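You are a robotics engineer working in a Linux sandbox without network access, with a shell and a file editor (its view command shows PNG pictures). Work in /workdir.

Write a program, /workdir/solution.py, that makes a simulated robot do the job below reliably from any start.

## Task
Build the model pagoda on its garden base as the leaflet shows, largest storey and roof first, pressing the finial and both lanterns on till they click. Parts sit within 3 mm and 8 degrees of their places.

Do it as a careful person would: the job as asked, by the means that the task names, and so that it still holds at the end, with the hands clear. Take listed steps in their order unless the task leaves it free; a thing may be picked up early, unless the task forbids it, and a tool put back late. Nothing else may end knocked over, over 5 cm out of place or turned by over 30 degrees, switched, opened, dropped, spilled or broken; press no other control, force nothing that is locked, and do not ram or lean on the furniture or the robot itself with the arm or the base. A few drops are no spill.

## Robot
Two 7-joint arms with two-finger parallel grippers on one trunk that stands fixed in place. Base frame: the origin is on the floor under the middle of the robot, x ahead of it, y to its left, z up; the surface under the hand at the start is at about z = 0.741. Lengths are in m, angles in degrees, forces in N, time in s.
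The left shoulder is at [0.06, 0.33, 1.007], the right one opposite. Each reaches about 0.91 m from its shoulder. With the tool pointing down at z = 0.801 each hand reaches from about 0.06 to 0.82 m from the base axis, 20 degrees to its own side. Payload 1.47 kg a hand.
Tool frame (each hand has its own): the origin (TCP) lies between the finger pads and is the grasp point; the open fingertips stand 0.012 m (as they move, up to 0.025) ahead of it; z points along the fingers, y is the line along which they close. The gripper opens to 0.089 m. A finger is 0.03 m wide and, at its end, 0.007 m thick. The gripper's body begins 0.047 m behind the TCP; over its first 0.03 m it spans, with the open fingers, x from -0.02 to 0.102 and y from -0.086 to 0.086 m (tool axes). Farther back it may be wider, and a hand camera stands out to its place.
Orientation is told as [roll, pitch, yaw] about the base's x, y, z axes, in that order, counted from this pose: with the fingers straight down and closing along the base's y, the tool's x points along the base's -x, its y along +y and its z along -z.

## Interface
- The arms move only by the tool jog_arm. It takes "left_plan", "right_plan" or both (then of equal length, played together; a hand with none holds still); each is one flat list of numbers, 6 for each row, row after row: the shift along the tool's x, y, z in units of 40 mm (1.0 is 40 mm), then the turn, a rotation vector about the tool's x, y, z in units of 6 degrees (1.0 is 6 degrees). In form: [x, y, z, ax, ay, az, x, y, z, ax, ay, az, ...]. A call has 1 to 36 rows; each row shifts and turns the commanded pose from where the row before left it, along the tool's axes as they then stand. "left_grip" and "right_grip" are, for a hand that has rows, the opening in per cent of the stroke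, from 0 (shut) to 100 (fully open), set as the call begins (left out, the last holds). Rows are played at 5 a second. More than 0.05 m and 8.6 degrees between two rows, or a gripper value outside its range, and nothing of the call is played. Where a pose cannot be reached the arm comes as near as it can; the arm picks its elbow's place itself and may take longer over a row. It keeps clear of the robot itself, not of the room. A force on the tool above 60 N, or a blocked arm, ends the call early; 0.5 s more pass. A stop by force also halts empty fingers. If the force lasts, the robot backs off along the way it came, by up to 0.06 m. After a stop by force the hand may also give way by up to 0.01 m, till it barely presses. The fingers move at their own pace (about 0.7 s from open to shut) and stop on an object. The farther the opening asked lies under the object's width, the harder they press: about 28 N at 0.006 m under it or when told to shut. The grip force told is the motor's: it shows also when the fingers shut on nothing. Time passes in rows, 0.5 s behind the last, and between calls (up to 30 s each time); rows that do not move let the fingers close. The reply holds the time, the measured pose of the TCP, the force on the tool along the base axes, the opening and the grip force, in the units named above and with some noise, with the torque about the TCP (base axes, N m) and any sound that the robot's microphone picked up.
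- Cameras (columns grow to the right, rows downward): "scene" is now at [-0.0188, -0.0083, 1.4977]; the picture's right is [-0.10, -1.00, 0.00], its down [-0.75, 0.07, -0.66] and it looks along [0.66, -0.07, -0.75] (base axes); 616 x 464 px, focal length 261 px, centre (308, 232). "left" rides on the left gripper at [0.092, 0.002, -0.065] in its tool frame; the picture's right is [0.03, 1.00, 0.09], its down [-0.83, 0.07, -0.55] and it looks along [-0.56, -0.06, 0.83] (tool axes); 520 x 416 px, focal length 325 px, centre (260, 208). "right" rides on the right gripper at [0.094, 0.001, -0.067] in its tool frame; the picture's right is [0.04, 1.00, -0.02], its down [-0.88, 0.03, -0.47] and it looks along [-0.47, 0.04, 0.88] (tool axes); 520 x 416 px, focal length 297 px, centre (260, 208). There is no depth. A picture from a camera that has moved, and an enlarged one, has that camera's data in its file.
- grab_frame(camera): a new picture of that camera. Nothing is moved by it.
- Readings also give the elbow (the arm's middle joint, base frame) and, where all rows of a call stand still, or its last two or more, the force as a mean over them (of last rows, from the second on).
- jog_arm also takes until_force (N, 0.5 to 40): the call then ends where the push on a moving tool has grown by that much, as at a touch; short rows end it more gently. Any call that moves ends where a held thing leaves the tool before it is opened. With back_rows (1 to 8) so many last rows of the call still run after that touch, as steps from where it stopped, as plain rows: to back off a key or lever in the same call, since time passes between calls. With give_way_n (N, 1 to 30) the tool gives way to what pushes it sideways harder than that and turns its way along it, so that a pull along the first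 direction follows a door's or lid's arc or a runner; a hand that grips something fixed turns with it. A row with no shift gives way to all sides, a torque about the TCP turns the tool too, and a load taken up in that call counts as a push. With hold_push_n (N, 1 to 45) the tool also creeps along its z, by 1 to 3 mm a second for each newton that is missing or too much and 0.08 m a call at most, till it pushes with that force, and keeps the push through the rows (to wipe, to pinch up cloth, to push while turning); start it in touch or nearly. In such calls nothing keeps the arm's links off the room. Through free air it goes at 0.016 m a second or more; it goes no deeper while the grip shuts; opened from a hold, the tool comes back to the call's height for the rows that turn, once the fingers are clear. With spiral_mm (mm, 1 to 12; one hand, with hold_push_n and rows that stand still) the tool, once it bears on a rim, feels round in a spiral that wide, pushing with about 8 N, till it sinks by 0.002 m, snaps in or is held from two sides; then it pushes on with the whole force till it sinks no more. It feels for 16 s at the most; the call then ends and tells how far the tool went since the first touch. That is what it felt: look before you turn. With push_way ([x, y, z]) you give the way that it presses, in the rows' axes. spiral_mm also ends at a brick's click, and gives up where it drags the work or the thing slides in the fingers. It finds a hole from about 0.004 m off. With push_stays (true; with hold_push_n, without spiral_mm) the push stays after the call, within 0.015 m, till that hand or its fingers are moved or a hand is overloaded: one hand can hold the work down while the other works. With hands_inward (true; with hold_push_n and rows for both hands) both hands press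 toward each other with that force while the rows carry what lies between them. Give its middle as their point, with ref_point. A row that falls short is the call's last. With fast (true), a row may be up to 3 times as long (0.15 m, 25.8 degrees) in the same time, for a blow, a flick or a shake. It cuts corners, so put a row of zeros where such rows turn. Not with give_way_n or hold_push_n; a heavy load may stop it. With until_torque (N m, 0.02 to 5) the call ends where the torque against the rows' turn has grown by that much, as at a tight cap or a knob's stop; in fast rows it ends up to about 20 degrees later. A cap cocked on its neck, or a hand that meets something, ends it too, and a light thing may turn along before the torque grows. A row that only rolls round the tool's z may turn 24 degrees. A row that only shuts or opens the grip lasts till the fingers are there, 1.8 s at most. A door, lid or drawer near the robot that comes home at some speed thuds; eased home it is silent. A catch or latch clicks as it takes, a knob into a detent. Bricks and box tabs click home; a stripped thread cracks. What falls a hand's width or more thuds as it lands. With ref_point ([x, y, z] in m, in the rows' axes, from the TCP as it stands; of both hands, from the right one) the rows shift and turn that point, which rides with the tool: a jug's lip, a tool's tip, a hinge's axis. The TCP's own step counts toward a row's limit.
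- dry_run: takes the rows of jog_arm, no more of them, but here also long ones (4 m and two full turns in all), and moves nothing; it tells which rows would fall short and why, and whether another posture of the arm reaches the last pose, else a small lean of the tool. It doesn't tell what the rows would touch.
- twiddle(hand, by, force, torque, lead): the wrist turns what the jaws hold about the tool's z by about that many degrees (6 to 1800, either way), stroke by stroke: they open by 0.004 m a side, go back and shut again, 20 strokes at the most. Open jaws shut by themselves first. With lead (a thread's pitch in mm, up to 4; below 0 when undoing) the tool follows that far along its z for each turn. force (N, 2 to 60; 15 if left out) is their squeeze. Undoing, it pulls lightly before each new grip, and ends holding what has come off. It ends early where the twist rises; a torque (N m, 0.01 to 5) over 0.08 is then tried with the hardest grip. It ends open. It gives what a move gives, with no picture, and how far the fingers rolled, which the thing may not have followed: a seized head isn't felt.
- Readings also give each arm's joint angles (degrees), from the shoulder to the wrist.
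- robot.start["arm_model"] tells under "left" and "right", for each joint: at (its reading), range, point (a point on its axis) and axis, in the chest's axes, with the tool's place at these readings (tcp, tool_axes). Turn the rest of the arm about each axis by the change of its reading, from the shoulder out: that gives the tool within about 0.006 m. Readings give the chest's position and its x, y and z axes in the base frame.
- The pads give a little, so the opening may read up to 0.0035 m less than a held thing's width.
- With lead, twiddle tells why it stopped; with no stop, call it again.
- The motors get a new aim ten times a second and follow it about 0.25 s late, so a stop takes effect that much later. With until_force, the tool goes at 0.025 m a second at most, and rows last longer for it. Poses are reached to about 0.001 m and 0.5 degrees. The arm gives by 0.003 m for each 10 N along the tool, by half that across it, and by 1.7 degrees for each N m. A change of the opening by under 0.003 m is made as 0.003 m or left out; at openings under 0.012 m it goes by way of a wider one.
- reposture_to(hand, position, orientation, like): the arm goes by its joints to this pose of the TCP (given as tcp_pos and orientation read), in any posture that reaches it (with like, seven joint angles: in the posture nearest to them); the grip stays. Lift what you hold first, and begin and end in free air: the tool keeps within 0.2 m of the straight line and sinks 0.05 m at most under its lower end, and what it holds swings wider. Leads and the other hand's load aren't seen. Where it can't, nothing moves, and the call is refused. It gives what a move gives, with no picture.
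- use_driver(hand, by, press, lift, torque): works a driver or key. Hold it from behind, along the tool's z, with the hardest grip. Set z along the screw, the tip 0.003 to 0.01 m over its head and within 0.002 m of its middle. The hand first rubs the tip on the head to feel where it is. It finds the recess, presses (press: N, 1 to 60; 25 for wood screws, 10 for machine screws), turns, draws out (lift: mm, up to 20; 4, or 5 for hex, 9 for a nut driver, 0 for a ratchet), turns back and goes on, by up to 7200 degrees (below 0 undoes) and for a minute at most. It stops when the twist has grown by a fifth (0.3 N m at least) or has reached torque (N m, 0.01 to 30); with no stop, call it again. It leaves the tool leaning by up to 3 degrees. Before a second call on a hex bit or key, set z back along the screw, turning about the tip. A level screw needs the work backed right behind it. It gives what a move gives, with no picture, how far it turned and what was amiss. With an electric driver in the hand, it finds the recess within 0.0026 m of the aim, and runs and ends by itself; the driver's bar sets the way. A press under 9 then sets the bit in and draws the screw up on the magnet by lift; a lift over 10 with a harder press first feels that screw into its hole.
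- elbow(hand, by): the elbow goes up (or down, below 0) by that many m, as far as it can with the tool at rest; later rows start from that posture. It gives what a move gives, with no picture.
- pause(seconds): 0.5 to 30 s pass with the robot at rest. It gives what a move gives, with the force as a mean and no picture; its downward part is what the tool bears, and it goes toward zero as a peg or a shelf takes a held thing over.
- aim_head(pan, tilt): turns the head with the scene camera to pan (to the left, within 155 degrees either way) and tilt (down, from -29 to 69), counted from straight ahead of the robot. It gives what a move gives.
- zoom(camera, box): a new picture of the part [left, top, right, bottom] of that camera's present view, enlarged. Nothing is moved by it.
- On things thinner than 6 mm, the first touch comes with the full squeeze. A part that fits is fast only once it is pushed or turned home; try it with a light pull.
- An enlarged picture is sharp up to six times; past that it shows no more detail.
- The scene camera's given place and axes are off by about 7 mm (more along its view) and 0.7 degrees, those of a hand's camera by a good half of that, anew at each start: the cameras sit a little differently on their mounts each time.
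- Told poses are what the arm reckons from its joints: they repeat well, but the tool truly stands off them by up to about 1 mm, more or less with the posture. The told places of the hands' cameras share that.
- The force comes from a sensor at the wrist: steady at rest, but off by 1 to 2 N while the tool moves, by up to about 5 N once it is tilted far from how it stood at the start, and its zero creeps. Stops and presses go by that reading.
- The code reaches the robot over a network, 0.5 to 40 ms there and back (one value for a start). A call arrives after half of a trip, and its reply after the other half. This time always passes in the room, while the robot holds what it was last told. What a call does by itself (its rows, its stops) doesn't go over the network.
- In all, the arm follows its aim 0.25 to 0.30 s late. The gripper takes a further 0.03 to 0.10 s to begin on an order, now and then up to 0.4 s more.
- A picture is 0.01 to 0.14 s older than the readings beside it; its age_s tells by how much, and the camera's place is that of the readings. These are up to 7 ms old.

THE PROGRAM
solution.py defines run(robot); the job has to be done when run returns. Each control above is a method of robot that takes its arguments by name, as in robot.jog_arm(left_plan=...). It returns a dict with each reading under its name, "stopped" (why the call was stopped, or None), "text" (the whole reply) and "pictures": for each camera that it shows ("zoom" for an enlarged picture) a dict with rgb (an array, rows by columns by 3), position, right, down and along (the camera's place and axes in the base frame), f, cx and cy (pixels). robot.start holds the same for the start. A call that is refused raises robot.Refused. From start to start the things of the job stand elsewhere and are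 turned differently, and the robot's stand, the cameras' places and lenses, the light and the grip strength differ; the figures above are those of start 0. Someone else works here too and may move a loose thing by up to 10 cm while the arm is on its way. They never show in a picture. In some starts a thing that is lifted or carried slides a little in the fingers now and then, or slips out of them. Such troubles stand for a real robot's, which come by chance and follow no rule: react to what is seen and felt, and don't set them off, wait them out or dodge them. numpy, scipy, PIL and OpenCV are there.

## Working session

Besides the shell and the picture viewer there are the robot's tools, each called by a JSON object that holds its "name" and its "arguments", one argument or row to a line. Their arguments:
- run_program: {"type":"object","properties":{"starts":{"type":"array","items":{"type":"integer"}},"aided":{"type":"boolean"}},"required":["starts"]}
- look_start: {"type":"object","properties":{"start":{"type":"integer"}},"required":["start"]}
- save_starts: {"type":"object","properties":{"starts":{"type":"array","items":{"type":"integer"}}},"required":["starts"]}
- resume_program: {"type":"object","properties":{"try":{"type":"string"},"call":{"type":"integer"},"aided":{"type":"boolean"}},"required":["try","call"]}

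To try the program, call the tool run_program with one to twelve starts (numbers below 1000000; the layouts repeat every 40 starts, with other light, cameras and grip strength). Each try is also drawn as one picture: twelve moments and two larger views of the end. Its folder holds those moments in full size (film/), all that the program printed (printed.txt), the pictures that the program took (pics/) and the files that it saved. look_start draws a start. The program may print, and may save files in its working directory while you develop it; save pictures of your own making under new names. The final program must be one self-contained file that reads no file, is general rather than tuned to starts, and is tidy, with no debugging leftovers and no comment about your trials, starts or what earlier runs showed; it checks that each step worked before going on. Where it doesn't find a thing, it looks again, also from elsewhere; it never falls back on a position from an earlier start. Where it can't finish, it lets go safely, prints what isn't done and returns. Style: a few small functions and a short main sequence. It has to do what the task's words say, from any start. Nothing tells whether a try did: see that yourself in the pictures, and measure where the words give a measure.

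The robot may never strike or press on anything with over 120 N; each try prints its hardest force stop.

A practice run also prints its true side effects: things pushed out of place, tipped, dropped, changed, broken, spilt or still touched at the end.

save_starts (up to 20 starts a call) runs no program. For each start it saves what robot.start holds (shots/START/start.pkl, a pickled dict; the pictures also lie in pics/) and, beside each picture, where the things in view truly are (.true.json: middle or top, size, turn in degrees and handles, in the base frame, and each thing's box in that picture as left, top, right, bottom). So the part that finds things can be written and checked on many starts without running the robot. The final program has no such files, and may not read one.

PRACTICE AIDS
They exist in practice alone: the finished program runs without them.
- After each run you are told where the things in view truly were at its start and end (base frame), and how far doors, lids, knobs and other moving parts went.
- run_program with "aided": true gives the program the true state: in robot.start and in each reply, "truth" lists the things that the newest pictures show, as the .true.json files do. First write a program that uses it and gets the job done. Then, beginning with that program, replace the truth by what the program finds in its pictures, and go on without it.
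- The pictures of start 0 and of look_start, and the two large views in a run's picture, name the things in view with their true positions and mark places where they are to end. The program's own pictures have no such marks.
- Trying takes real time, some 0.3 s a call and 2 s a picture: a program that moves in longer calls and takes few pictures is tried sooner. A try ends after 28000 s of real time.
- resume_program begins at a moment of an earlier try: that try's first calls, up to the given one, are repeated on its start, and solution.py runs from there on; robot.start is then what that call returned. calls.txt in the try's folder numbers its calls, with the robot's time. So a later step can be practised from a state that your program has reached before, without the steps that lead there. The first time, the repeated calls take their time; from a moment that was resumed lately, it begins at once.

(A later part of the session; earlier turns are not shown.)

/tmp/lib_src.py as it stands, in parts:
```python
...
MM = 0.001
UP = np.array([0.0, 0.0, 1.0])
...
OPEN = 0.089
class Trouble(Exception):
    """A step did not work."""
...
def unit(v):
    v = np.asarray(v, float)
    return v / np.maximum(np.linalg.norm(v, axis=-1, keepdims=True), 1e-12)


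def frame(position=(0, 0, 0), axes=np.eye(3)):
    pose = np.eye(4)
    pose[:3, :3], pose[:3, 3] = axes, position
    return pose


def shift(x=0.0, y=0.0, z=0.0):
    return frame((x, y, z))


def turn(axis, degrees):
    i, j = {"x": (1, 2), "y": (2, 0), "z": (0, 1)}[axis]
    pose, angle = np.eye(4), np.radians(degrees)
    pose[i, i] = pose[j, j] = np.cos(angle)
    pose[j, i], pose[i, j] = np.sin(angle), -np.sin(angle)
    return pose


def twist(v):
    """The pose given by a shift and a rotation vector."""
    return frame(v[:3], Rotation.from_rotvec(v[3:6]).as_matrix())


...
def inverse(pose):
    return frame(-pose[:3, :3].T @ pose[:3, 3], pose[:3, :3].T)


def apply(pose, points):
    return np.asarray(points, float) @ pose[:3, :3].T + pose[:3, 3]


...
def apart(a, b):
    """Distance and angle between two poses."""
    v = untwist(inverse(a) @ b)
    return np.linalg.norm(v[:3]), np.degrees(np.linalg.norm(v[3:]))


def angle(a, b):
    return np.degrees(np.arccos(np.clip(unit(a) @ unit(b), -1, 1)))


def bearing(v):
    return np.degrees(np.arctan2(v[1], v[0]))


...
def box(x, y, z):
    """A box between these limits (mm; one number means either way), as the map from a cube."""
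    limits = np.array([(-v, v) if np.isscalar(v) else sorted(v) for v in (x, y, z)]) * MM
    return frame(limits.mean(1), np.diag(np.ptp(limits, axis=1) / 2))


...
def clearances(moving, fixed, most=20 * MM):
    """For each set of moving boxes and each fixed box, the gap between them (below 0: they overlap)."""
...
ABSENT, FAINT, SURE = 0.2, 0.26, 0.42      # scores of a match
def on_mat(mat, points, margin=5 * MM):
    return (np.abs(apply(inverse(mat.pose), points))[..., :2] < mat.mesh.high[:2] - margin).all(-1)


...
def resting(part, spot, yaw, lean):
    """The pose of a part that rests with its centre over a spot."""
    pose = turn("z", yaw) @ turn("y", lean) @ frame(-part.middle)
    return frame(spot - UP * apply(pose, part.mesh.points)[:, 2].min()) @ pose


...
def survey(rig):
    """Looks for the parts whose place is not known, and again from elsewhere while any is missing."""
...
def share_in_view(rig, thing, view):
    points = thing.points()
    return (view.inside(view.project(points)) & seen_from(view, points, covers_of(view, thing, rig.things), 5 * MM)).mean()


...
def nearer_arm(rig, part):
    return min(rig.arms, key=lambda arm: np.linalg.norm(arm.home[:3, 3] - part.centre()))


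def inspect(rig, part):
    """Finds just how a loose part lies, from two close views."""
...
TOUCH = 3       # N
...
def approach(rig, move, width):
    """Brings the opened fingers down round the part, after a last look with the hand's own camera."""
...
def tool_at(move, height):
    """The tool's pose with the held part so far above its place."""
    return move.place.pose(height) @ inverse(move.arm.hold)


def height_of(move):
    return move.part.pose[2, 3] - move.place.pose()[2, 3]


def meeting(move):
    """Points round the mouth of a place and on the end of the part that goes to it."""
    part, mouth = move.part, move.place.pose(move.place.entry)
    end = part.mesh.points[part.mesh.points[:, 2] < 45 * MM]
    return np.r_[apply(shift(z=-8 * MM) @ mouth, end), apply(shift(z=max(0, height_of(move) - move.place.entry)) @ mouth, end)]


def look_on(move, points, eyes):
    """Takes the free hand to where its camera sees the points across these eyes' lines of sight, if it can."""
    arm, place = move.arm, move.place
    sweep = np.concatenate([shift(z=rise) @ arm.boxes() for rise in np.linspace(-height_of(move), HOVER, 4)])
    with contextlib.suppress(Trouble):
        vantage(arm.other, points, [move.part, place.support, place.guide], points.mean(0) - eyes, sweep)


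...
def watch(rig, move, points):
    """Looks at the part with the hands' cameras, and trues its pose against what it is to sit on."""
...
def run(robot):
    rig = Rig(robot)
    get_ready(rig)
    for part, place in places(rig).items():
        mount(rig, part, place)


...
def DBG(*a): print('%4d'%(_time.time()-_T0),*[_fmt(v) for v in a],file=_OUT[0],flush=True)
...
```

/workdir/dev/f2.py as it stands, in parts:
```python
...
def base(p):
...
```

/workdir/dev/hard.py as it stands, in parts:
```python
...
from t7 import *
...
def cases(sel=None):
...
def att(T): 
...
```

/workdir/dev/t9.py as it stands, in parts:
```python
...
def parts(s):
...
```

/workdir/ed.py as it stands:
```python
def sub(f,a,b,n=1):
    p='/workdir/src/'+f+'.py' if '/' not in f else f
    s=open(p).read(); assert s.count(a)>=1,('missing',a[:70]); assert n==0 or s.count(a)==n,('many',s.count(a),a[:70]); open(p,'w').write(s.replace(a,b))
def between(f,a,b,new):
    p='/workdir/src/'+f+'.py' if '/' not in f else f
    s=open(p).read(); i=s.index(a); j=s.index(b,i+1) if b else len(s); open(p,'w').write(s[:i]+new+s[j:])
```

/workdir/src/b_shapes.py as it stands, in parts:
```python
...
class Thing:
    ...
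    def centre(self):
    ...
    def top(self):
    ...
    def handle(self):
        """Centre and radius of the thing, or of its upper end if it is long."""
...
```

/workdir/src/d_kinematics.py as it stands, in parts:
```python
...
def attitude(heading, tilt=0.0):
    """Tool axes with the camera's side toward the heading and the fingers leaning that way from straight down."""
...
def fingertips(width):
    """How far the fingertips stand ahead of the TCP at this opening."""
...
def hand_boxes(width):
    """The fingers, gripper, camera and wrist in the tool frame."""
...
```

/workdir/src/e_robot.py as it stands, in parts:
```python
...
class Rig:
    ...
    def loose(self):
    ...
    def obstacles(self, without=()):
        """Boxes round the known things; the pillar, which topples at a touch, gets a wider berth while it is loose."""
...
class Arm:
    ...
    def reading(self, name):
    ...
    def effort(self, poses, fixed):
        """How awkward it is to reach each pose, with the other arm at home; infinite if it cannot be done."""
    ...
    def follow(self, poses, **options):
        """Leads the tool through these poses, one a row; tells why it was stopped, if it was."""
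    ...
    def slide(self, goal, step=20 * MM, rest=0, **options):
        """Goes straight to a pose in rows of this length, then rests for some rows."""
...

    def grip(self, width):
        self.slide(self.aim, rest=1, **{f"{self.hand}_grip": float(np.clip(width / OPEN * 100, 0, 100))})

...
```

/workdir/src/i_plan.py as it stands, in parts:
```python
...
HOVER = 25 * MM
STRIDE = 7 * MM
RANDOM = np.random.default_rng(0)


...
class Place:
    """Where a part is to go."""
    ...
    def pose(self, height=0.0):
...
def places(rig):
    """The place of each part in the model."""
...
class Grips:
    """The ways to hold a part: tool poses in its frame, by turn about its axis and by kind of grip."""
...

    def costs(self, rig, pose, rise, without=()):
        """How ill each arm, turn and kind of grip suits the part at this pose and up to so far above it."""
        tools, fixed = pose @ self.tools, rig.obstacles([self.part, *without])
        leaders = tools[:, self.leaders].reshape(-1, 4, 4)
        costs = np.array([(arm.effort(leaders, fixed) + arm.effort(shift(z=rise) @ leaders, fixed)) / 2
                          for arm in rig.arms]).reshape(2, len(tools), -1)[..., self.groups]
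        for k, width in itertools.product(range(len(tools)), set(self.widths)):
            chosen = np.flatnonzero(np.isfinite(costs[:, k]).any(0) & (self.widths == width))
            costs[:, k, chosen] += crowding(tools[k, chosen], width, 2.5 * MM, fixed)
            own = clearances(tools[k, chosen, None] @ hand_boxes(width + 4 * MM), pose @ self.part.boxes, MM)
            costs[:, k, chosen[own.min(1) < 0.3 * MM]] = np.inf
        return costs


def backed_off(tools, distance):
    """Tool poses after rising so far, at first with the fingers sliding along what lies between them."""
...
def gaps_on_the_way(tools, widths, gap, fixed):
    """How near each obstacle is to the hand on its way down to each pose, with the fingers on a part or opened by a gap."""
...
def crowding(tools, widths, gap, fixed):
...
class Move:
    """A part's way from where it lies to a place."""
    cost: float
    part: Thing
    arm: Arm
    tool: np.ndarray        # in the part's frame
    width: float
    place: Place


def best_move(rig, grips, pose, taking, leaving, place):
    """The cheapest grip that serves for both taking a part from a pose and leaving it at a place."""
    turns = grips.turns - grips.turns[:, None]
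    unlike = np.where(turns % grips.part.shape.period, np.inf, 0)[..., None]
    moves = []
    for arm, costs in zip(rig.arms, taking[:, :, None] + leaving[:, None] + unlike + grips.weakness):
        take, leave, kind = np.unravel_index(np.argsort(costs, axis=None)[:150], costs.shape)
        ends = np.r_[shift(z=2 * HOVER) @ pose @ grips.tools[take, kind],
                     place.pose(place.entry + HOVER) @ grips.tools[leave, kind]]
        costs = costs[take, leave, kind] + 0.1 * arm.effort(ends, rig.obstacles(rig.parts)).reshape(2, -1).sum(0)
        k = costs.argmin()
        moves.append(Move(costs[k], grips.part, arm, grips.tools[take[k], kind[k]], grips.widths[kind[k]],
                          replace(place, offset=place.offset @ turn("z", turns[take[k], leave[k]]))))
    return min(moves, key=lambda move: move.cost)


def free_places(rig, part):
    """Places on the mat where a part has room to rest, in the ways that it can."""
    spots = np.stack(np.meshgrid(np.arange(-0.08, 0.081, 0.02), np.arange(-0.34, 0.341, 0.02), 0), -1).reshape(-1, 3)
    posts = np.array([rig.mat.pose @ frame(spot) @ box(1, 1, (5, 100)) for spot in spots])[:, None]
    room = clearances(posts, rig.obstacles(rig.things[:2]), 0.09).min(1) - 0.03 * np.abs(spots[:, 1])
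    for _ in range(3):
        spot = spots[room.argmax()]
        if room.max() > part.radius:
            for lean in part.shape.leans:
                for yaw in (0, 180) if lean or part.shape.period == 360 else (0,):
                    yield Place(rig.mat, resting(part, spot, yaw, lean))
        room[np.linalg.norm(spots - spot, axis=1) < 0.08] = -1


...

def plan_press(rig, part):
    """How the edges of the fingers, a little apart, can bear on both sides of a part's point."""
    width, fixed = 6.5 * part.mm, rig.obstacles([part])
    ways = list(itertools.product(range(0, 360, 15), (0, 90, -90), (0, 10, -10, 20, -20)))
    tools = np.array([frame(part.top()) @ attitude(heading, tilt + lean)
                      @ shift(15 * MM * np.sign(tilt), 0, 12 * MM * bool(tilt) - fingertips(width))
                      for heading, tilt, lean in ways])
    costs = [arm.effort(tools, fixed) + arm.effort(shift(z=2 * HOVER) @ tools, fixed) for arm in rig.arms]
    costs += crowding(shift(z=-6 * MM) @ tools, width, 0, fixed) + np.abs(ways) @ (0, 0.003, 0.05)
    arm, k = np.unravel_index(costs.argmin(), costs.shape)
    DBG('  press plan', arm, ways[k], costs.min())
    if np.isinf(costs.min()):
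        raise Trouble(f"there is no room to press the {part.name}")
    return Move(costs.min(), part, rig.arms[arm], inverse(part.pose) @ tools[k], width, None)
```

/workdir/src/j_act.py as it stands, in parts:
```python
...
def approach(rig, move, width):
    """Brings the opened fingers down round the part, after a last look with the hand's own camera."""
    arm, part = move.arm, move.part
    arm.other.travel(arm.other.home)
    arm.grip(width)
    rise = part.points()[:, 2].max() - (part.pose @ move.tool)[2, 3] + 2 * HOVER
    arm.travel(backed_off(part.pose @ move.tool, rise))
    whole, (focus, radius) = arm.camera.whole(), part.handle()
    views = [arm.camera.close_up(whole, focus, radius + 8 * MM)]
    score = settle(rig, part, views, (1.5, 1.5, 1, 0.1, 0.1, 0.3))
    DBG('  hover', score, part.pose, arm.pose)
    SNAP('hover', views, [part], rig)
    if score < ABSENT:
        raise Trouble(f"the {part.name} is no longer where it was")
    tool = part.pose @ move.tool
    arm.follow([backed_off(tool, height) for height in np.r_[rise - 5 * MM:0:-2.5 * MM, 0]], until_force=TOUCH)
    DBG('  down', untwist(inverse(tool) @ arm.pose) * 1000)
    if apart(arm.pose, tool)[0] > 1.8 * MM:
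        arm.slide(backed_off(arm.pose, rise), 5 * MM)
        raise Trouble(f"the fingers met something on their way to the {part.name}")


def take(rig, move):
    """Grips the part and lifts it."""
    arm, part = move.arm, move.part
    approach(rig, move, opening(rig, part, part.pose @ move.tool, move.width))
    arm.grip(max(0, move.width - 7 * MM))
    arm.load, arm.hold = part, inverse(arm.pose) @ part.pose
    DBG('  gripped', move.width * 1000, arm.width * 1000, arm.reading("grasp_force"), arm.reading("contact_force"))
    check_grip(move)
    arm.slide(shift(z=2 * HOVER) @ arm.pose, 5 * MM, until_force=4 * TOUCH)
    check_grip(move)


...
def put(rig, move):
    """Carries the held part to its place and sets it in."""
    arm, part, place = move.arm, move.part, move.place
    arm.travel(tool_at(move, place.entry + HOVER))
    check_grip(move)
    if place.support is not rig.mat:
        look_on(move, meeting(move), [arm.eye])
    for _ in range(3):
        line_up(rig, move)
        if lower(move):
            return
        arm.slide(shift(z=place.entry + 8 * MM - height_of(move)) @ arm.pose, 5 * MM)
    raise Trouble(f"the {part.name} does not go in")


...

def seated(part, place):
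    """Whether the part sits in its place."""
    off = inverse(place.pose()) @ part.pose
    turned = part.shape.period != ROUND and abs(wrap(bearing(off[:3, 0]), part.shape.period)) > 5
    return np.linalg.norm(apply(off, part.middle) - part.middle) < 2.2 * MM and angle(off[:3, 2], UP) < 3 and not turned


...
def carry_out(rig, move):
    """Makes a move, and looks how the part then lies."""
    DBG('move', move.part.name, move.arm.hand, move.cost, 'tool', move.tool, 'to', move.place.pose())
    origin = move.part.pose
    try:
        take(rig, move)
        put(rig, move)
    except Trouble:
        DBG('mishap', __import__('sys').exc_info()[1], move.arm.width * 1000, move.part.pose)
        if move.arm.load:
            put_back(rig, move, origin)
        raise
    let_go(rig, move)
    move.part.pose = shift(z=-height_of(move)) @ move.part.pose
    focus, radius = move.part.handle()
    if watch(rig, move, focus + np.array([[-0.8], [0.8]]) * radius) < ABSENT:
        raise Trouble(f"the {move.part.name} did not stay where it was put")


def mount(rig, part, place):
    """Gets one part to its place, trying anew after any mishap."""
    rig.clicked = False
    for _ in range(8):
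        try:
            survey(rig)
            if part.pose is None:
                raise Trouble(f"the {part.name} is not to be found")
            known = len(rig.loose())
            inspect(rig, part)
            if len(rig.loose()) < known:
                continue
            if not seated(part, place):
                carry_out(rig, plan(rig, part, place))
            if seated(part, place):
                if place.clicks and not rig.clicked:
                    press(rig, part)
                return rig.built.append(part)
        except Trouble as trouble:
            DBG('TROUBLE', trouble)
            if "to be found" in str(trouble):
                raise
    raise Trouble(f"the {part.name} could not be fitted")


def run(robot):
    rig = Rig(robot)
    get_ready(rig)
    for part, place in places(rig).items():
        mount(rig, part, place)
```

```bash
cd /workdir && python3 - <<'E'
from ed import *
s=open('src/i_plan.py').read()
i=s.index('def free_places('); j=s.index('def plan_press(')
head,press=s[:i],s[j:]
head=head.replace('''    place: Place


def best_move''','''    place: Place = None
    push: np.ndarray = None


def cheapest(moves):
    return min(moves, key=lambda move: move.cost, default=Move(np.inf, None, None, None, 0))


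def best_move''').replace('''    return min(moves, key=lambda move: move.cost)
''','''    return cheapest(moves)
''').replace('STRIDE = 7 * MM\nRANDOM = np.random.default_rng(0)\n','')
head+='''def free_spots(rig, part, shunned=()):
    """Up to three spots of the mat, in its frame, where a part has room to rest."""
    spots = np.stack(np.meshgrid(np.arange(-0.08, 0.081, 0.02), np.arange(-0.34, 0.341, 0.02), 0), -1).reshape(-1, 3)
    posts = np.array([rig.mat.pose @ frame(spot) @ box(1, 1, (5, 100)) for spot in spots])[:, None]
    room = clearances(posts, np.array([*rig.obstacles(rig.things[:2]), *shunned]), 0.09).min(1) - np.abs(spots) @ (0.1, 0.03, 0)
    for _ in range(3):
        spot = spots[room.argmax()]
        if room.max() > 0.8 * part.radius:
            yield spot
        room[np.linalg.norm(spots - spot, axis=1) < 0.08] = -1


def plan(rig, part, place):
    """The next move toward getting a part to its place: straight there, or by way of the mat and a better grip."""
    grips = Grips(part)
    taking, leaving = grips.costs(rig, part.pose, 2 * HOVER), grips.costs(rig, place.pose(place.drop), place.entry + HOVER)
    moves = [best_move(rig, grips, part.pose, taking, leaving, place)]
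    DBG('  plan', part.name, moves[0].cost, (taking + grips.weakness).min((1, 2)), (leaving + grips.weakness).min((1, 2)))
    if moves[0].cost > 5.5 and np.isfinite(taking).any() and not part.long:
        for spot, lean in itertools.product(free_spots(rig, part), part.shape.leans):
            for yaw in (0, 180) if lean or part.shape.period == 360 else (0,):
                stop = Place(rig.mat, resting(part, spot, yaw, lean))
                resting_there = grips.costs(rig, stop.pose(), 2 * HOVER)
                moves.append(best_move(rig, grips, part.pose, taking, resting_there, stop))
                moves[-1].cost += best_move(rig, grips, stop.pose(), resting_there, leaving, place).cost
                DBG('  via', stop.pose(), moves[-1].cost)
    return cheapest(moves)


'''
head=head.replace('def costs(self, rig, pose, rise, without=()):','def costs(self, rig, pose, rise):').replace('rig.obstacles([self.part, *without])','rig.obstacles([self.part])')
open('src/i_plan.py','w').write(head+press.replace(', width, None)',', width)'))
open('src/i_rescue.py','w').write('''# ---------------------------------------------------------------- getting parts out of tight spots

STRIDE = 7 * MM
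RANDOM = np.random.default_rng(0)


def random_tools(point):
    """Tool poses of all sorts that have the point just inside the tips of the shut fingers."""
    draws = RANDOM.uniform((0, -35, -45, -13, -5, 2), (360, 75, 45, 13, 5, 8), (8000, 6))
    return np.array([frame(point) @ attitude(heading, tilt) @ turn("x", roll) @ frame(np.array(inside) * MM - UP * fingertips(0))
                     for heading, tilt, roll, *inside in draws])


def pinched(part, tools):
    """Those of the tool poses, centred on the part, at which the pads touch it at nearly opposite points.
    Tells also its widths between the pads, and how far askew the points lie."""
    points, found = np.linspace(*part.points()[part.mesh.edges.T], 16).reshape(-1, 3), []
    points = points[np.unique(np.round(points / (1.3 * MM)), axis=0, return_index=True)[1]]
    for tool in tools:
        x, y, z = apply(inverse(tool), points).T
        inset = np.minimum(15 * MM - np.abs(x), fingertips(min(np.ptp(y), OPEN)) - z)
        low, high = y[inset > -MM].min(initial=0), y[inset > -MM].max(initial=0)
        a, b = ((x + 1j * z)[(inset > 1.8 * MM) & (np.abs(y - end) < 0.3 * MM)] for end in (low, high))
        if (miss := np.abs(a[:, None] - b).min(initial=1)) < 0.3 * (high - low) < 0.3 * (OPEN - 15 * MM):
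            found.append((tool @ shift(y=(low + high) / 2), high - low, miss / (high - low)))
    if not found:
        raise Trouble(f"the {part.name} offers no hold")
    return map(np.array, zip(*found))


def best_pinch(rig, part, fixed):
    """Any hold that will do to lift a part from among these obstacles, found by trial and improvement."""
    arm, tools, tip = nearer_arm(rig, part), random_tools(part.centre()), shift(z=20 * MM)
    for spread in (2, 1.4, 1, 0.6, 0.3, 0):
        tools, widths, skews = pinched(part, tools)
        room = gaps_on_the_way(tools, widths, 2 * MM, fixed).min(1)
        costs = arm.effort(tools, fixed) + 4 * skews + np.interp(room / MM, (-50, 1, 4), (102, 1, 0))
        k = costs.argmin()
        move = Move(costs[k] if room[k] > 0.3 * MM else np.inf, part, arm, inverse(part.pose) @ tools[k], widths[k])
        tools = [tool @ tip @ twist(RANDOM.normal(size=6) * np.repeat([MM, 0.05], 3) * spread * bool(copy_number)) @ inverse(tip)
                 for tool in tools[np.argsort(costs)[:60]] for copy_number in range(25)]
    DBG('  pinch', part.name, move.cost, 'room', room[k] * 1000, 'skew', skews[k], 'width', move.width * 1000)
    return move


def plan_fetch(rig, part, shunned=()):
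    """How to lift a part out of a tight spot and lay it down on a free one."""
    move, fixed = best_pinch(rig, part, rig.obstacles([part])), rig.obstacles([part])
    lean = min(part.shape.leans, key=lambda lean: abs(lean - angle(part.pose[:3, 2], UP)))
    stops = [Place(rig.mat, resting(part, spot, yaw, lean) @ turn("z", spin), drop=drop * MM)
             for spot in free_spots(rig, part, shunned) for yaw in range(0, 360, 30) for drop in (0, 2, 5)
             for spin in range(0, 360, part.shape.period if lean else 360)]
    if not stops:
        return cheapest([])
    tools = np.array([stop.pose(stop.drop) for stop in stops]) @ move.tool
    costs = move.arm.effort(tools, fixed) + crowding(tools, move.width, 4 * MM, fixed) + [stop.drop / (2 * MM) for stop in stops]
    costs += [apart(stop.pose(), part.pose)[1] / 200 for stop in stops]
    return replace(move, cost=move.cost + 0.1 * costs.min(), place=stops[costs.argmin()])


def plan_clearing(rig, part):
    """How to lay aside the loose part that is most in the way of getting at this one."""
    others = [other for other in rig.loose() if other is not part and not other.long]
    wish = best_pinch(rig, part, rig.obstacles([part, *others]))
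    tool = part.pose @ wish.tool
    gap, other = min([(gaps_on_the_way(tool[None], wish.width, 2 * MM, other.pose @ other.boxes).min(), other)
                      for other in others], key=first, default=(1, None))
    if gap > 2 * MM:
        return cheapest([])
    move = plan_fetch(rig, other, tool @ hand_boxes(wish.width))
    return replace(move, cost=move.cost + wish.cost + 1)


def shoves(rig, part):
    """Level directions, each with the room that the part has gained after each stride that it can slide along it."""
    fixed, floor = rig.obstacles([part]), rig.mat.pose[2, 3]
    tops = fixed[:, 2, 3] + np.abs(fixed[:, 2, :3]).sum(1)
    for degrees in range(0, 360, 15):
        way = (rig.mat.pose @ turn("z", degrees))[:3, 0]
        strides = np.array([frame(way * k * STRIDE) for k in range(12)])
        gaps, spots = clearances(strides[:, None] @ part.pose @ part.boxes, fixed, 0.12), part.centre() + strides[:, :3, 3]
        free = (gaps > np.minimum(gaps[0], 4 * MM) - 1.5 * MM)[:, tops > part.centre()[2] - 4 * MM].all(1)
        free &= apply(inverse(rig.mat.pose), spots)[:, 0] > (-0.07 if way[0] < 0.2 else -1)
        near = np.clip(1 - gaps / np.clip(2 * (tops - floor), 0.02, 0.12), 0, 1)[:, tops > floor + MM]
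        cramped = (near ** 2).sum(1) + 0.2 * ~on_mat(rig.mat, spots, 0)
        gains = (cramped[0] - cramped)[np.logical_and.accumulate(free)]
        if gains.max(initial=0) > 0.05:
            yield way, gains


def plan_nudge(rig, part):
    """How the shut fingers can shove a part to where it has more room."""
    arm, fixed, moves = nearer_arm(rig, part), rig.obstacles([part]), []
    tools = random_tools(part.centre())
    for way, gains in shoves(rig, part):
        starts = frame(way * ((part.points() - part.centre()) @ way).min()) @ tools
        starts = starts[clearances(starts[:, None] @ hand_boxes(0), fixed, 2 * MM).min(1) > MM][:600]
        touching = np.ones(len(starts), bool)
        while touching.any():
            starts[touching] = frame(-way * 2 * MM) @ starts[touching]
            touching[touching] = gaps_on_the_way(starts[touching], 0, 0, part.pose @ part.boxes).min(1) < MM
        room, costs = np.full(len(starts), 6 * MM), 1 + np.linalg.norm(starts[:, :3, 3] - part.centre(), axis=1) / 0.05
        for k, gain in enumerate(gains):
            room = np.minimum(room, gaps_on_the_way(frame(way * k * STRIDE) @ starts, 0, 0, fixed).min(1))
            starts, costs, room = (values[room > MM] for values in (starts, costs, room))
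            trouble = 0.15 * (costs + 4 * MM / room) / max(gain, 1e-3)
            moves += [Move(0.8 + trouble[j], part, arm, inverse(part.pose) @ starts[j], 0, push=way * k * STRIDE)
                      for j in np.argsort(trouble)[:20] if gain > 0.02]
    ends = [frame(share * move.push) @ part.pose @ move.tool for move in moves for share in (0, 1)]
    efforts = arm.effort(ends, fixed).reshape(-1, 2).mean(1) if moves else []
    return cheapest(replace(move, cost=move.cost + effort) for move, effort in zip(moves, efforts))


def plan_rescue(rig, part, mishaps):
    """The next move toward freeing a part; the more often gripping it went wrong, the sooner it is shoved."""
    moves = [plan_fetch(rig, part)]
    moves[0].cost += mishaps
    if moves[0].cost > 1.3:
        moves += [plan_clearing(rig, part), plan_nudge(rig, part)]
    DBG('  rescue', [move.cost for move in moves])
    return cheapest(moves)
''')
sub('j_act','''    arm.load, arm.hold = part, inverse(arm.pose) @ part.pose
''','''    arm.load, arm.hold = part, inverse(arm.pose) @ part.pose
    if move.place.support is rig.mat and 2 * MM < move.width - arm.width < 6 * MM:
        move.width = arm.width
        arm.grip(move.width - 7 * MM)
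''')
sub('j_act','''    if place.support is not rig.mat:
        look_on(move, meeting(move), [arm.eye])
''','''    if place.support is rig.mat:
        return arm.slide(tool_at(move, place.drop), 2 * MM, until_force=TOUCH)
    look_on(move, meeting(move), [arm.eye])
''')
sub('j_act','''    if score < ABSENT:
        raise Trouble(f"the {part.name} is no longer''','''    if score < ABSENT and share_in_view(rig, part, whole) > 0.6:
        raise Trouble(f"the {part.name} is no longer''')
sub('j_act','''def seated(part, place):''','''def nudge(rig, move):
    """Shoves a part gently with the shut fingers."""
    arm, part = move.arm, move.part
    DBG('nudge', part.name, move.cost, part.pose @ move.tool, move.push * 1000)
    approach(rig, move, 0)
    start = arm.pose[:3, 3]
    arm.slide(frame(move.push) @ arm.aim, 2.5 * MM, until_force=TOUCH)
    DBG('  nudged', (arm.pose[:3, 3] - start) * 1000, arm.reading("contact_force"))
    part.pose = frame(arm.pose[:3, 3] - start - unit(move.push) * 3 * MM) @ part.pose
    arm.follow([backed_off(frame(unit(move.push) * -2 * MM) @ arm.pose, rise) for rise in np.arange(0, 2.5 * HOVER, 4 * MM)])


def seated(part, place):''')
sub('j_act','''    move.part.pose = shift(z=-height_of(move)) @ move.part.pose
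    focus, radius = move.part.handle()
    if watch(''','''    move.part.pose = shift(z=-height_of(move)) @ move.part.pose
    focus, radius = move.part.handle()
    if move.place.support is not rig.mat and watch(''')
between('j_act','def mount(','def run(','''def advance(rig, part, place, mishaps):
    """Makes the next move toward getting a part to its place."""
    move = plan(rig, part, place)
    if move.cost + 2 * mishaps > 7 and not part.long:
        rescue = plan_rescue(rig, part, mishaps)
        move = rescue if rescue.cost + 5 < move.cost + 2 * mishaps else move
    if np.isinf(move.cost):
        raise Trouble(f"there is no room to grip the {part.name}")
    (carry_out if move.place else nudge)(rig, move)


def mount(rig, part, place):
    """Gets one part to its place, trying anew after any mishap."""
    rig.clicked, mishaps = False, 0
    for _ in range(12):
        try:
            survey(rig)
            if part.pose is None:
                raise Trouble(f"the {part.name} is not to be found")
            known = len(rig.loose())
            inspect(rig, part)
            if len(rig.loose()) < known:
                continue
            if not seated(part, place):
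                advance(rig, part, place, mishaps)
                mishaps = 0
            if seated(part, place):
                if place.clicks and not rig.clicked:
                    press(rig, part)
                return rig.built.append(part)
        except Trouble as trouble:
            DBG('TROUBLE', trouble)
            mishaps += 1
            if "to be found" in str(trouble) or mishaps > 4:
                raise
    raise Trouble(f"the {part.name} could not be fitted")


''')
sub('j_act','''    return np.linalg.norm(apply(off, part.middle) - part.middle) < 2.2 * MM and''','''    miss = apply(off, part.middle) - part.middle
    miss[2] -= np.clip(miss[2], 0, place.drop * place.clicks)
    return np.linalg.norm(miss) < 2.2 * MM and''')
E
cat > dev/h4.py <<'E'
from hard import *
import lib
for rig,part in cases(sys.argv[1:]):
  place=places(rig)[part]
  for it in range(5):
    t=time.time(); m=plan(rig,part,place)
    if m.cost<7: break
    m=plan_rescue(rig,part,0)
    if not np.isfinite(m.cost): print('  NONE'); break
    print('  >>',m.part.name,'c%.1f'%m.cost,att(m.part.pose@m.tool),('to '+att(m.place.pose()@m.tool)+' drop %.0f'%(m.place.drop*1e3)) if m.place else m.push*1e3,'%.0fs'%(time.time()-t))
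    if m.place: m.part.pose=m.place.pose()
    else:
        part.pose=frame(m.push)@part.pose
        if not on_mat(rig.mat,part.centre(),0): part.pose=shift(z=rig.mat.pose[2,3]-.007-part.points()[:,2].min())@part.pose
    print('  at',(apply(inverse(rig.base.pose),m.part.centre())*1e3).round())
E
cd dev; (python3 h4.py 0 1 2 3 4 > /tmp/a.txt 2>&1 & python3 h4.py 5 6 7 8 9 >/tmp/b.txt 2>&1; wait); cat /tmp/a.txt /tmp/b.txt | grep -v via
```

```text
== 0 029_start0/s015 right lantern centre [  70. -382.    9.] axis -112 86 pillar [  35. -387.]
   4   plan right lantern inf [inf inf] [0.46 0.42]
   7   pinch right lantern 1.725 room 1.231 skew 0.030 width 34.081
   9   pinch right lantern 1.564 room 1.552 skew 0.017 width 34.092
  15   rescue [1.94 inf 2.40]
  >> right lantern c1.9 dir-113 lean18 cam-175/9 to dir-152 lean18 cam147/9 drop 2 15s
  at [  39. -180.   10.]
  19   plan right lantern 1.468 [inf 1.31] [0.46 0.42]
== 1 029_start6/s015 right lantern centre [  96. -318.    2.] axis -92 86 pillar [  12. -388.]
  24   plan right lantern inf [inf inf] [0.45 0.42]
  27   pinch right lantern 0.826 room 2.335 skew 0.064 width 37.632
  27   rescue [0.84]
  >> right lantern c0.8 dir-3 lean50 cam8/49 to dir-1 lean20 cam4/20 drop 0 8s
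  at [  40. -200.   10.]
  32   plan right lantern inf [inf inf] [0.45 0.42]
  36   pinch right lantern 0.004 room 5.807 skew 0.000 width 37.821
  36   rescue [0.01]
  >> right lantern c0.0 dir-0 lean15 cam9/15 to dir-0 lean15 cam9/15 drop 0 9s
  at [  40. -120.   10.]
  41   plan right lantern inf [inf inf] [0.45 0.42]
  44   pinch right lantern 0.001 room 4.553 skew 0.000 width 37.800
  45   rescue [0.01]
  >> right lantern c0.0 dir3 lean9 cam8/9 to dir3 lean9 cam8/9 drop 0 9s
  at [  40. -220.   10.]
  50   plan right lantern inf [inf inf] [0.45 0.42]
  53   pinch right lantern 0.004 room 5.975 skew 0.000 width 37.840
  53   rescue [0.01]
  >> right lantern c0.0 dir15 lean13 cam-13/11 to dir15 lean13 cam-13/11 drop 0 9s
  at [  40. -140.   10.]
  59   plan right lantern inf [inf inf] [0.45 0.42]
  62   pinch right lantern 0.003 room 5.999 skew 0.000 width 37.798
  62   rescue [0.01]
  >> right lantern c0.0 dir7 lean14 cam7/14 to dir7 lean14 cam7/14 drop 0 9s
  at [  40. -240.   10.]
== 2 029_start11/s019 right lantern centre [  77. -386.    6.] axis -158 69 pillar [  36. -375.]
  68   plan right lantern inf [inf inf] [0.45 0.42]
  72   pinch right lantern 2.279 room 0.600 skew 0.010 width 19.670
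  75   pinch right lantern inf room -0.622 skew 0.166 width 19.387
  84   rescue [2.33 inf 3.73]
  >> right lantern c2.3 dir96 lean28 cam-166/-4 to dir34 lean25 cam-144/-25 drop 0 21s
  at [   1. -280.    9.]
  89   plan right lantern inf [inf inf] [0.45 0.42]
  93   pinch right lantern 0.014 room 4.060 skew 0.001 width 19.716
  93   rescue [0.03]
  >> right lantern c0.0 dir-124 lean4 cam31/-3 to dir-124 lean4 cam31/-3 drop 0 9s
  at [-79. 120.  10.]
 100   plan right lantern inf [inf inf] [0.45 0.42]
 103   pinch right lantern 0.007 room 4.286 skew 0.000 width 37.510
 103   rescue [0.06]
  >> right lantern c0.1 dir166 lean3 cam-42/-3 to dir166 lean3 cam-42/-3 drop 0 10s
  at [ -79. -160.    9.]
 109   plan right lantern inf [inf inf] [0.45 0.42]
 113   pinch right lantern 0.009 room 5.972 skew 0.000 width 19.714
 113   rescue [0.01]
  >> right lantern c0.0 dir-26 lean4 cam33/2 to dir-26 lean4 cam33/2 drop 0 10s
  at [  41. -120.   10.]
 118   plan right lantern inf [inf inf] [0.45 0.42]
 122   pinch right lantern 0.007 room 4.941 skew 0.001 width 19.663
 122   rescue [0.02]
  >> right lantern c0.0 dir-25 lean5 cam36/3 to dir-25 lean5 cam36/3 drop 0 9s
  at [ -79. -160.    9.]
== 3 029_start13/s015 right lantern centre [  70. -347.    7.] axis -179 68 pillar [  36. -379.]
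 127   plan right lantern inf [inf inf] [0.45 0.43]
 130   pinch right lantern 0.851 room 3.845 skew 0.027 width 19.719
 131   rescue [0.91]
  >> right lantern c0.9 dir-129 lean14 cam179/8 to dir-84 lean15 cam148/-10 drop 0 9s
  at [-59. 100.  10.]
 137   plan right lantern 1.343 [1.07 1.23] [0.45 0.43]
== 4 029_start8/s030 stair centre [  -1. -395.    6.] axis -158 0 pillar [  36. -389.]
 138   plan stair inf [inf inf] [2.98 2.97]
 140   pinch stair 0.652 room 2.749 skew 0.033 width 30.975
 140   rescue [0.69]
  >> stair c0.7 dir8 lean46 cam11/46 to dir8 lean46 cam11/46 drop 0 3s
  at [  39. -200.    7.]
 141   plan stair 3.741 [inf 1.32] [2.98 2.97]
== 5 029_start4/s105 finial centre [  64. -376.    8.] axis 94 92 pillar [-0.  1.]
   2   plan finial inf [inf inf] [1.37 1.33]
   5   pinch finial 0.422 room 4.052 skew 0.002 width 25.280
   5   rescue [0.50]
  >> finial c0.5 dir21 lean22 cam-158/-22 to dir48 lean22 cam-132/-22 drop 0 6s
  at [ -41. -260.    7.]
   7   plan finial 2.941 [2.25 1.72] [1.37 1.33]
== 6 029_start12/s113 finial centre [  99. -399.   -0.] axis 99 92 pillar [0. 0.]
  10   plan finial inf [inf inf] [1.46 1.06]
  13   pinch finial 1.180 room 1.017 skew 0.042 width 25.141
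  13   rescue [1.23]
  >> finial c1.2 dir-9 lean52 cam-18/52 to dir-1 lean23 cam10/23 drop 0 5s
  at [ -41. -160.    7.]
  16   plan finial inf [inf inf] [1.46 1.06]
  18   pinch finial 0.005 room 4.108 skew 0.001 width 25.242
  19   rescue [0.02]
  >> finial c0.0 dir-96 lean1 cam7/-0 to dir-96 lean1 cam7/-0 drop 0 6s
  at [ -41. -280.    7.]
  21   plan finial inf [inf inf] [1.46 1.06]
  24   pinch finial 0.012 room 4.132 skew 0.002 width 25.017
  24   rescue [0.03]
  >> finial c0.0 dir-111 lean2 cam9/-1 to dir-111 lean2 cam9/-1 drop 0 5s
  at [ -41. -160.    7.]
  27   plan finial inf [inf inf] [1.46 1.06]
  30   pinch finial 0.009 room 4.335 skew 0.002 width 25.242
  30   rescue [0.03]
  >> finial c0.0 dir-33 lean2 cam7/2 to dir-33 lean2 cam7/2 drop 0 6s
  at [ -41. -280.    7.]
  33   plan finial inf [inf inf] [1.46 1.06]
  36   pinch finial 0.008 room 3.995 skew 0.000 width 25.017
  36   rescue [0.03]
  >> finial c0.0 dir-54 lean2 cam9/1 to dir-54 lean2 cam9/1 drop 0 6s
  at [ -41. -160.    7.]
== 7 7:right lantern right lantern centre [  89. -325.    1.] axis 117 86 pillar [   9. -375.]
  41   plan right lantern inf [inf inf] [0.44 0.43]
  44   pinch right lantern 2.387 room 0.671 skew 0.093 width 19.495
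  48   pinch right lantern 0.219 room 3.932 skew 0.009 width 19.789
  52   pinch left lantern 0.002 room 9.611 skew 0.000 width 19.486
  52   rescue [2.43 1.23 6.44]
  >> left lantern c1.2 dir3 lean11 cam3/11 to dir-1 lean11 cam-1/11 drop 0 16s
  at [-119. -340.   18.]
  57   plan right lantern inf [inf inf] [0.44 0.43]
  61   pinch right lantern 0.249 room 3.740 skew 0.005 width 19.756
  61   rescue [0.29]
  >> right lantern c0.3 dir-38 lean56 cam-35/56 to dir26 lean57 cam27/57 drop 0 9s
  at [-79. 100.  10.]
  67   plan right lantern 1.426 [1.15 1.35] [0.44 0.43]
== 8 18:right lantern right lantern centre [  95. -395.    2.] axis -82 86 pillar [  39. -370.]
  72   plan right lantern inf [inf inf] [0.43 0.43]
  75   pinch right lantern inf room -3.250 skew 0.136 width 20.753
  79   pinch right lantern inf room -2.298 skew 0.013 width 20.848
  80   rescue [inf inf 8.91]
  >> right lantern c8.9 dir61 lean30 cam76/29 [-2.163 27.916  0.012] 12s
  at [  95. -367.    3.]
  85   plan right lantern inf [inf inf] [0.43 0.43]
  88   pinch right lantern inf room -4.457 skew 0.007 width 35.137
  91   pinch right lantern inf room -4.589 skew 0.019 width 35.213
  92   rescue [inf inf inf]
  NONE
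== 9 9:stair stair centre [  23. -437.    0.] axis -86 7 pillar [  36. -387.]
  94   plan stair inf [inf inf] [2.81 2.80]
  96   pinch stair 0.736 room 2.576 skew 0.057 width 28.896
  96   rescue [0.77]
  >> stair c0.8 dir-12 lean49 cam-42/45 to dir9 lean51 cam-10/49 drop 0 4s
  at [  40. -140.    7.]
  97   plan stair 3.074 [3.01 1.70] [2.81 2.80]
```

```bash
cd /workdir && python3 - <<'E'
from ed import *
between('i_plan','        tools, self.widths, self.weakness, groups =','def backed_off(','''        hands = np.array([tool @ hand_boxes(width + 4 * MM) for tool, width, _, _ in kinds])
        kinds = itertools.compress(kinds, clearances(hands, part.boxes, MM).min(1) > 0.3 * MM)
        tools, self.widths, self.weakness, groups = map(np.array, zip(*kinds))
        self.tools = np.array([turn("z", degrees) @ tools for degrees in self.turns])
        _, self.leaders, self.groups = np.unique(groups, return_index=True, return_inverse=True)

    def costs(self, rig, pose, rise):
        """How ill each arm, turn and kind of grip suits the part at this pose and up to so far above it."""
        tools, fixed = pose @ self.tools, rig.obstacles([self.part])
        leaders = tools[:, self.leaders].reshape(-1, 4, 4)
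        costs = np.array([(arm.effort(leaders, fixed) + arm.effort(shift(z=rise) @ leaders, fixed)) / 2
                          for arm in rig.arms]).reshape(2, len(tools), -1)[..., self.groups]
        turns, kinds = np.nonzero(np.isfinite(costs).any(0))
        costs[:, turns, kinds] += crowding(tools[turns, kinds], self.widths[kinds], 2.5 * MM, fixed)
        return costs


''')
E
cat > dev/h8.py <<'E'
from hard import *
HB=['pad','pad','back','back','k1','k1','k2','k2','k3','k3','body','b2','b3','conn','cam','brk']
for rig,part in cases(['8']):
    P=rig.parts[13]; print(apply(inverse(rig.base.pose),[P.pose[:3,3],P.top()])*1e3)
    names=np.array([t.name+str(k) for t in rig.things if t.pose is not None and t is not part for k,b in enumerate(t.boxes)])
    fixed=rig.obstacles([part]); arm=rig.arms[1]
    for way,g in shoves(rig,part): print(round(bearing(way)),g.round(2))
    tools=np.concatenate([random_tools(part.centre()) for _ in range(4)]); y=rig.base.pose[:3,1]
    ds=np.arange(-100,101,5)
    tools=tools[clearances(tools[:,None]@hand_boxes(0),fixed[:12],2*MM).min(1)>MM]; print(len(tools))
    F=np.array([clearances(frame(y*d*MM)@tools[:,None]@hand_boxes(0),fixed,2*MM).min(1)>MM for d in ds]).T
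    R=np.array([np.isfinite(arm.effort(frame(y*d*MM)@tools,fixed)) for d in ds]).T
    print(ds);print(F.sum(0));print((F&R).sum(0))
    for A in (F,F&R):
      for sgn in (1,-1):
        print(sgn,[int(np.logical_and.accumulate(A[:,k::sgn],1).sum(1).max()*5-5) for k in range(len(ds))])
E
cd dev; python3 h8.py
```

```text
== 8 18:right lantern right lantern centre [  95. -395.    2.] axis -82 86 pillar [  39. -370.]
[[  35.452 -370.709    0.56 ]
 [  42.768 -369.02   272.652]]
94 [0.   0.01 0.03 0.05 0.08 0.09 0.14 0.2  0.25 0.29 0.35 0.44]
-86 [ 0.   -0.    0.    0.01  0.01  0.02  0.05  0.12  0.18  0.23  0.33  0.44]
424
[-100  -95  -90  -85  -80  -75  -70  -65  -60  -55  -50  -45  -40  -35  -30  -25  -20  -15  -10   -5    0    5   10   15   20   25   30   35   40   45   50   55   60
   65   70   75   80   85   90   95  100]
[172 173 159 148 137 130 124 117 101  87  72  66  46  32  26  21  20  15  11  12   6   1   2   1   1   1   3   4   9  14  17  26  31  40  47  52  58  72  90 104 109]
[156 156 142 130 118 110  98  92  82  69  58  52  35  25  22  17  17  13  10   9   5   1   2   1   1   1   3   4   9  14  17  25  28  36  40  45  45  53  67  80  81]
1 [85, 80, 80, 75, 70, 65, 60, 55, 50, 45, 40, 35, 30, 35, 30, 25, 20, 15, 10, 15, 10, 5, 85, 80, 75, 70, 65, 60, 60, 55, 50, 45, 40, 35, 30, 25, 20, 15, 10, 5, 0]
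-1 [0, 5, 10, 15, 20, 25, 30, 35, 40, 45, 50, 55, 60, 65, 70, 75, 80, 85, 80, 30, 35, 10, 15, 5, 10, 15, 20, 25, 30, 35, 40, 45, 50, 55, 60, 65, 70, 75, 80, 85, 60]
1 [80, 80, 80, 75, 70, 65, 60, 55, 50, 45, 40, 35, 30, 35, 30, 25, 20, 15, 10, 15, 10, 5, 40, 35, 30, 25, 20, 35, 60, 55, 50, 45, 40, 35, 30, 25, 20, 15, 10, 5, 0]
-1 [0, 5, 10, 15, 20, 25, 30, 35, 40, 45, 50, 55, 60, 65, 70, 75, 80, 80, 80, 30, 35, 10, 15, 5, 10, 15, 20, 25, 30, 35, 40, 20, 25, 30, 35, 35, 40, 45, 50, 55, 60]
```

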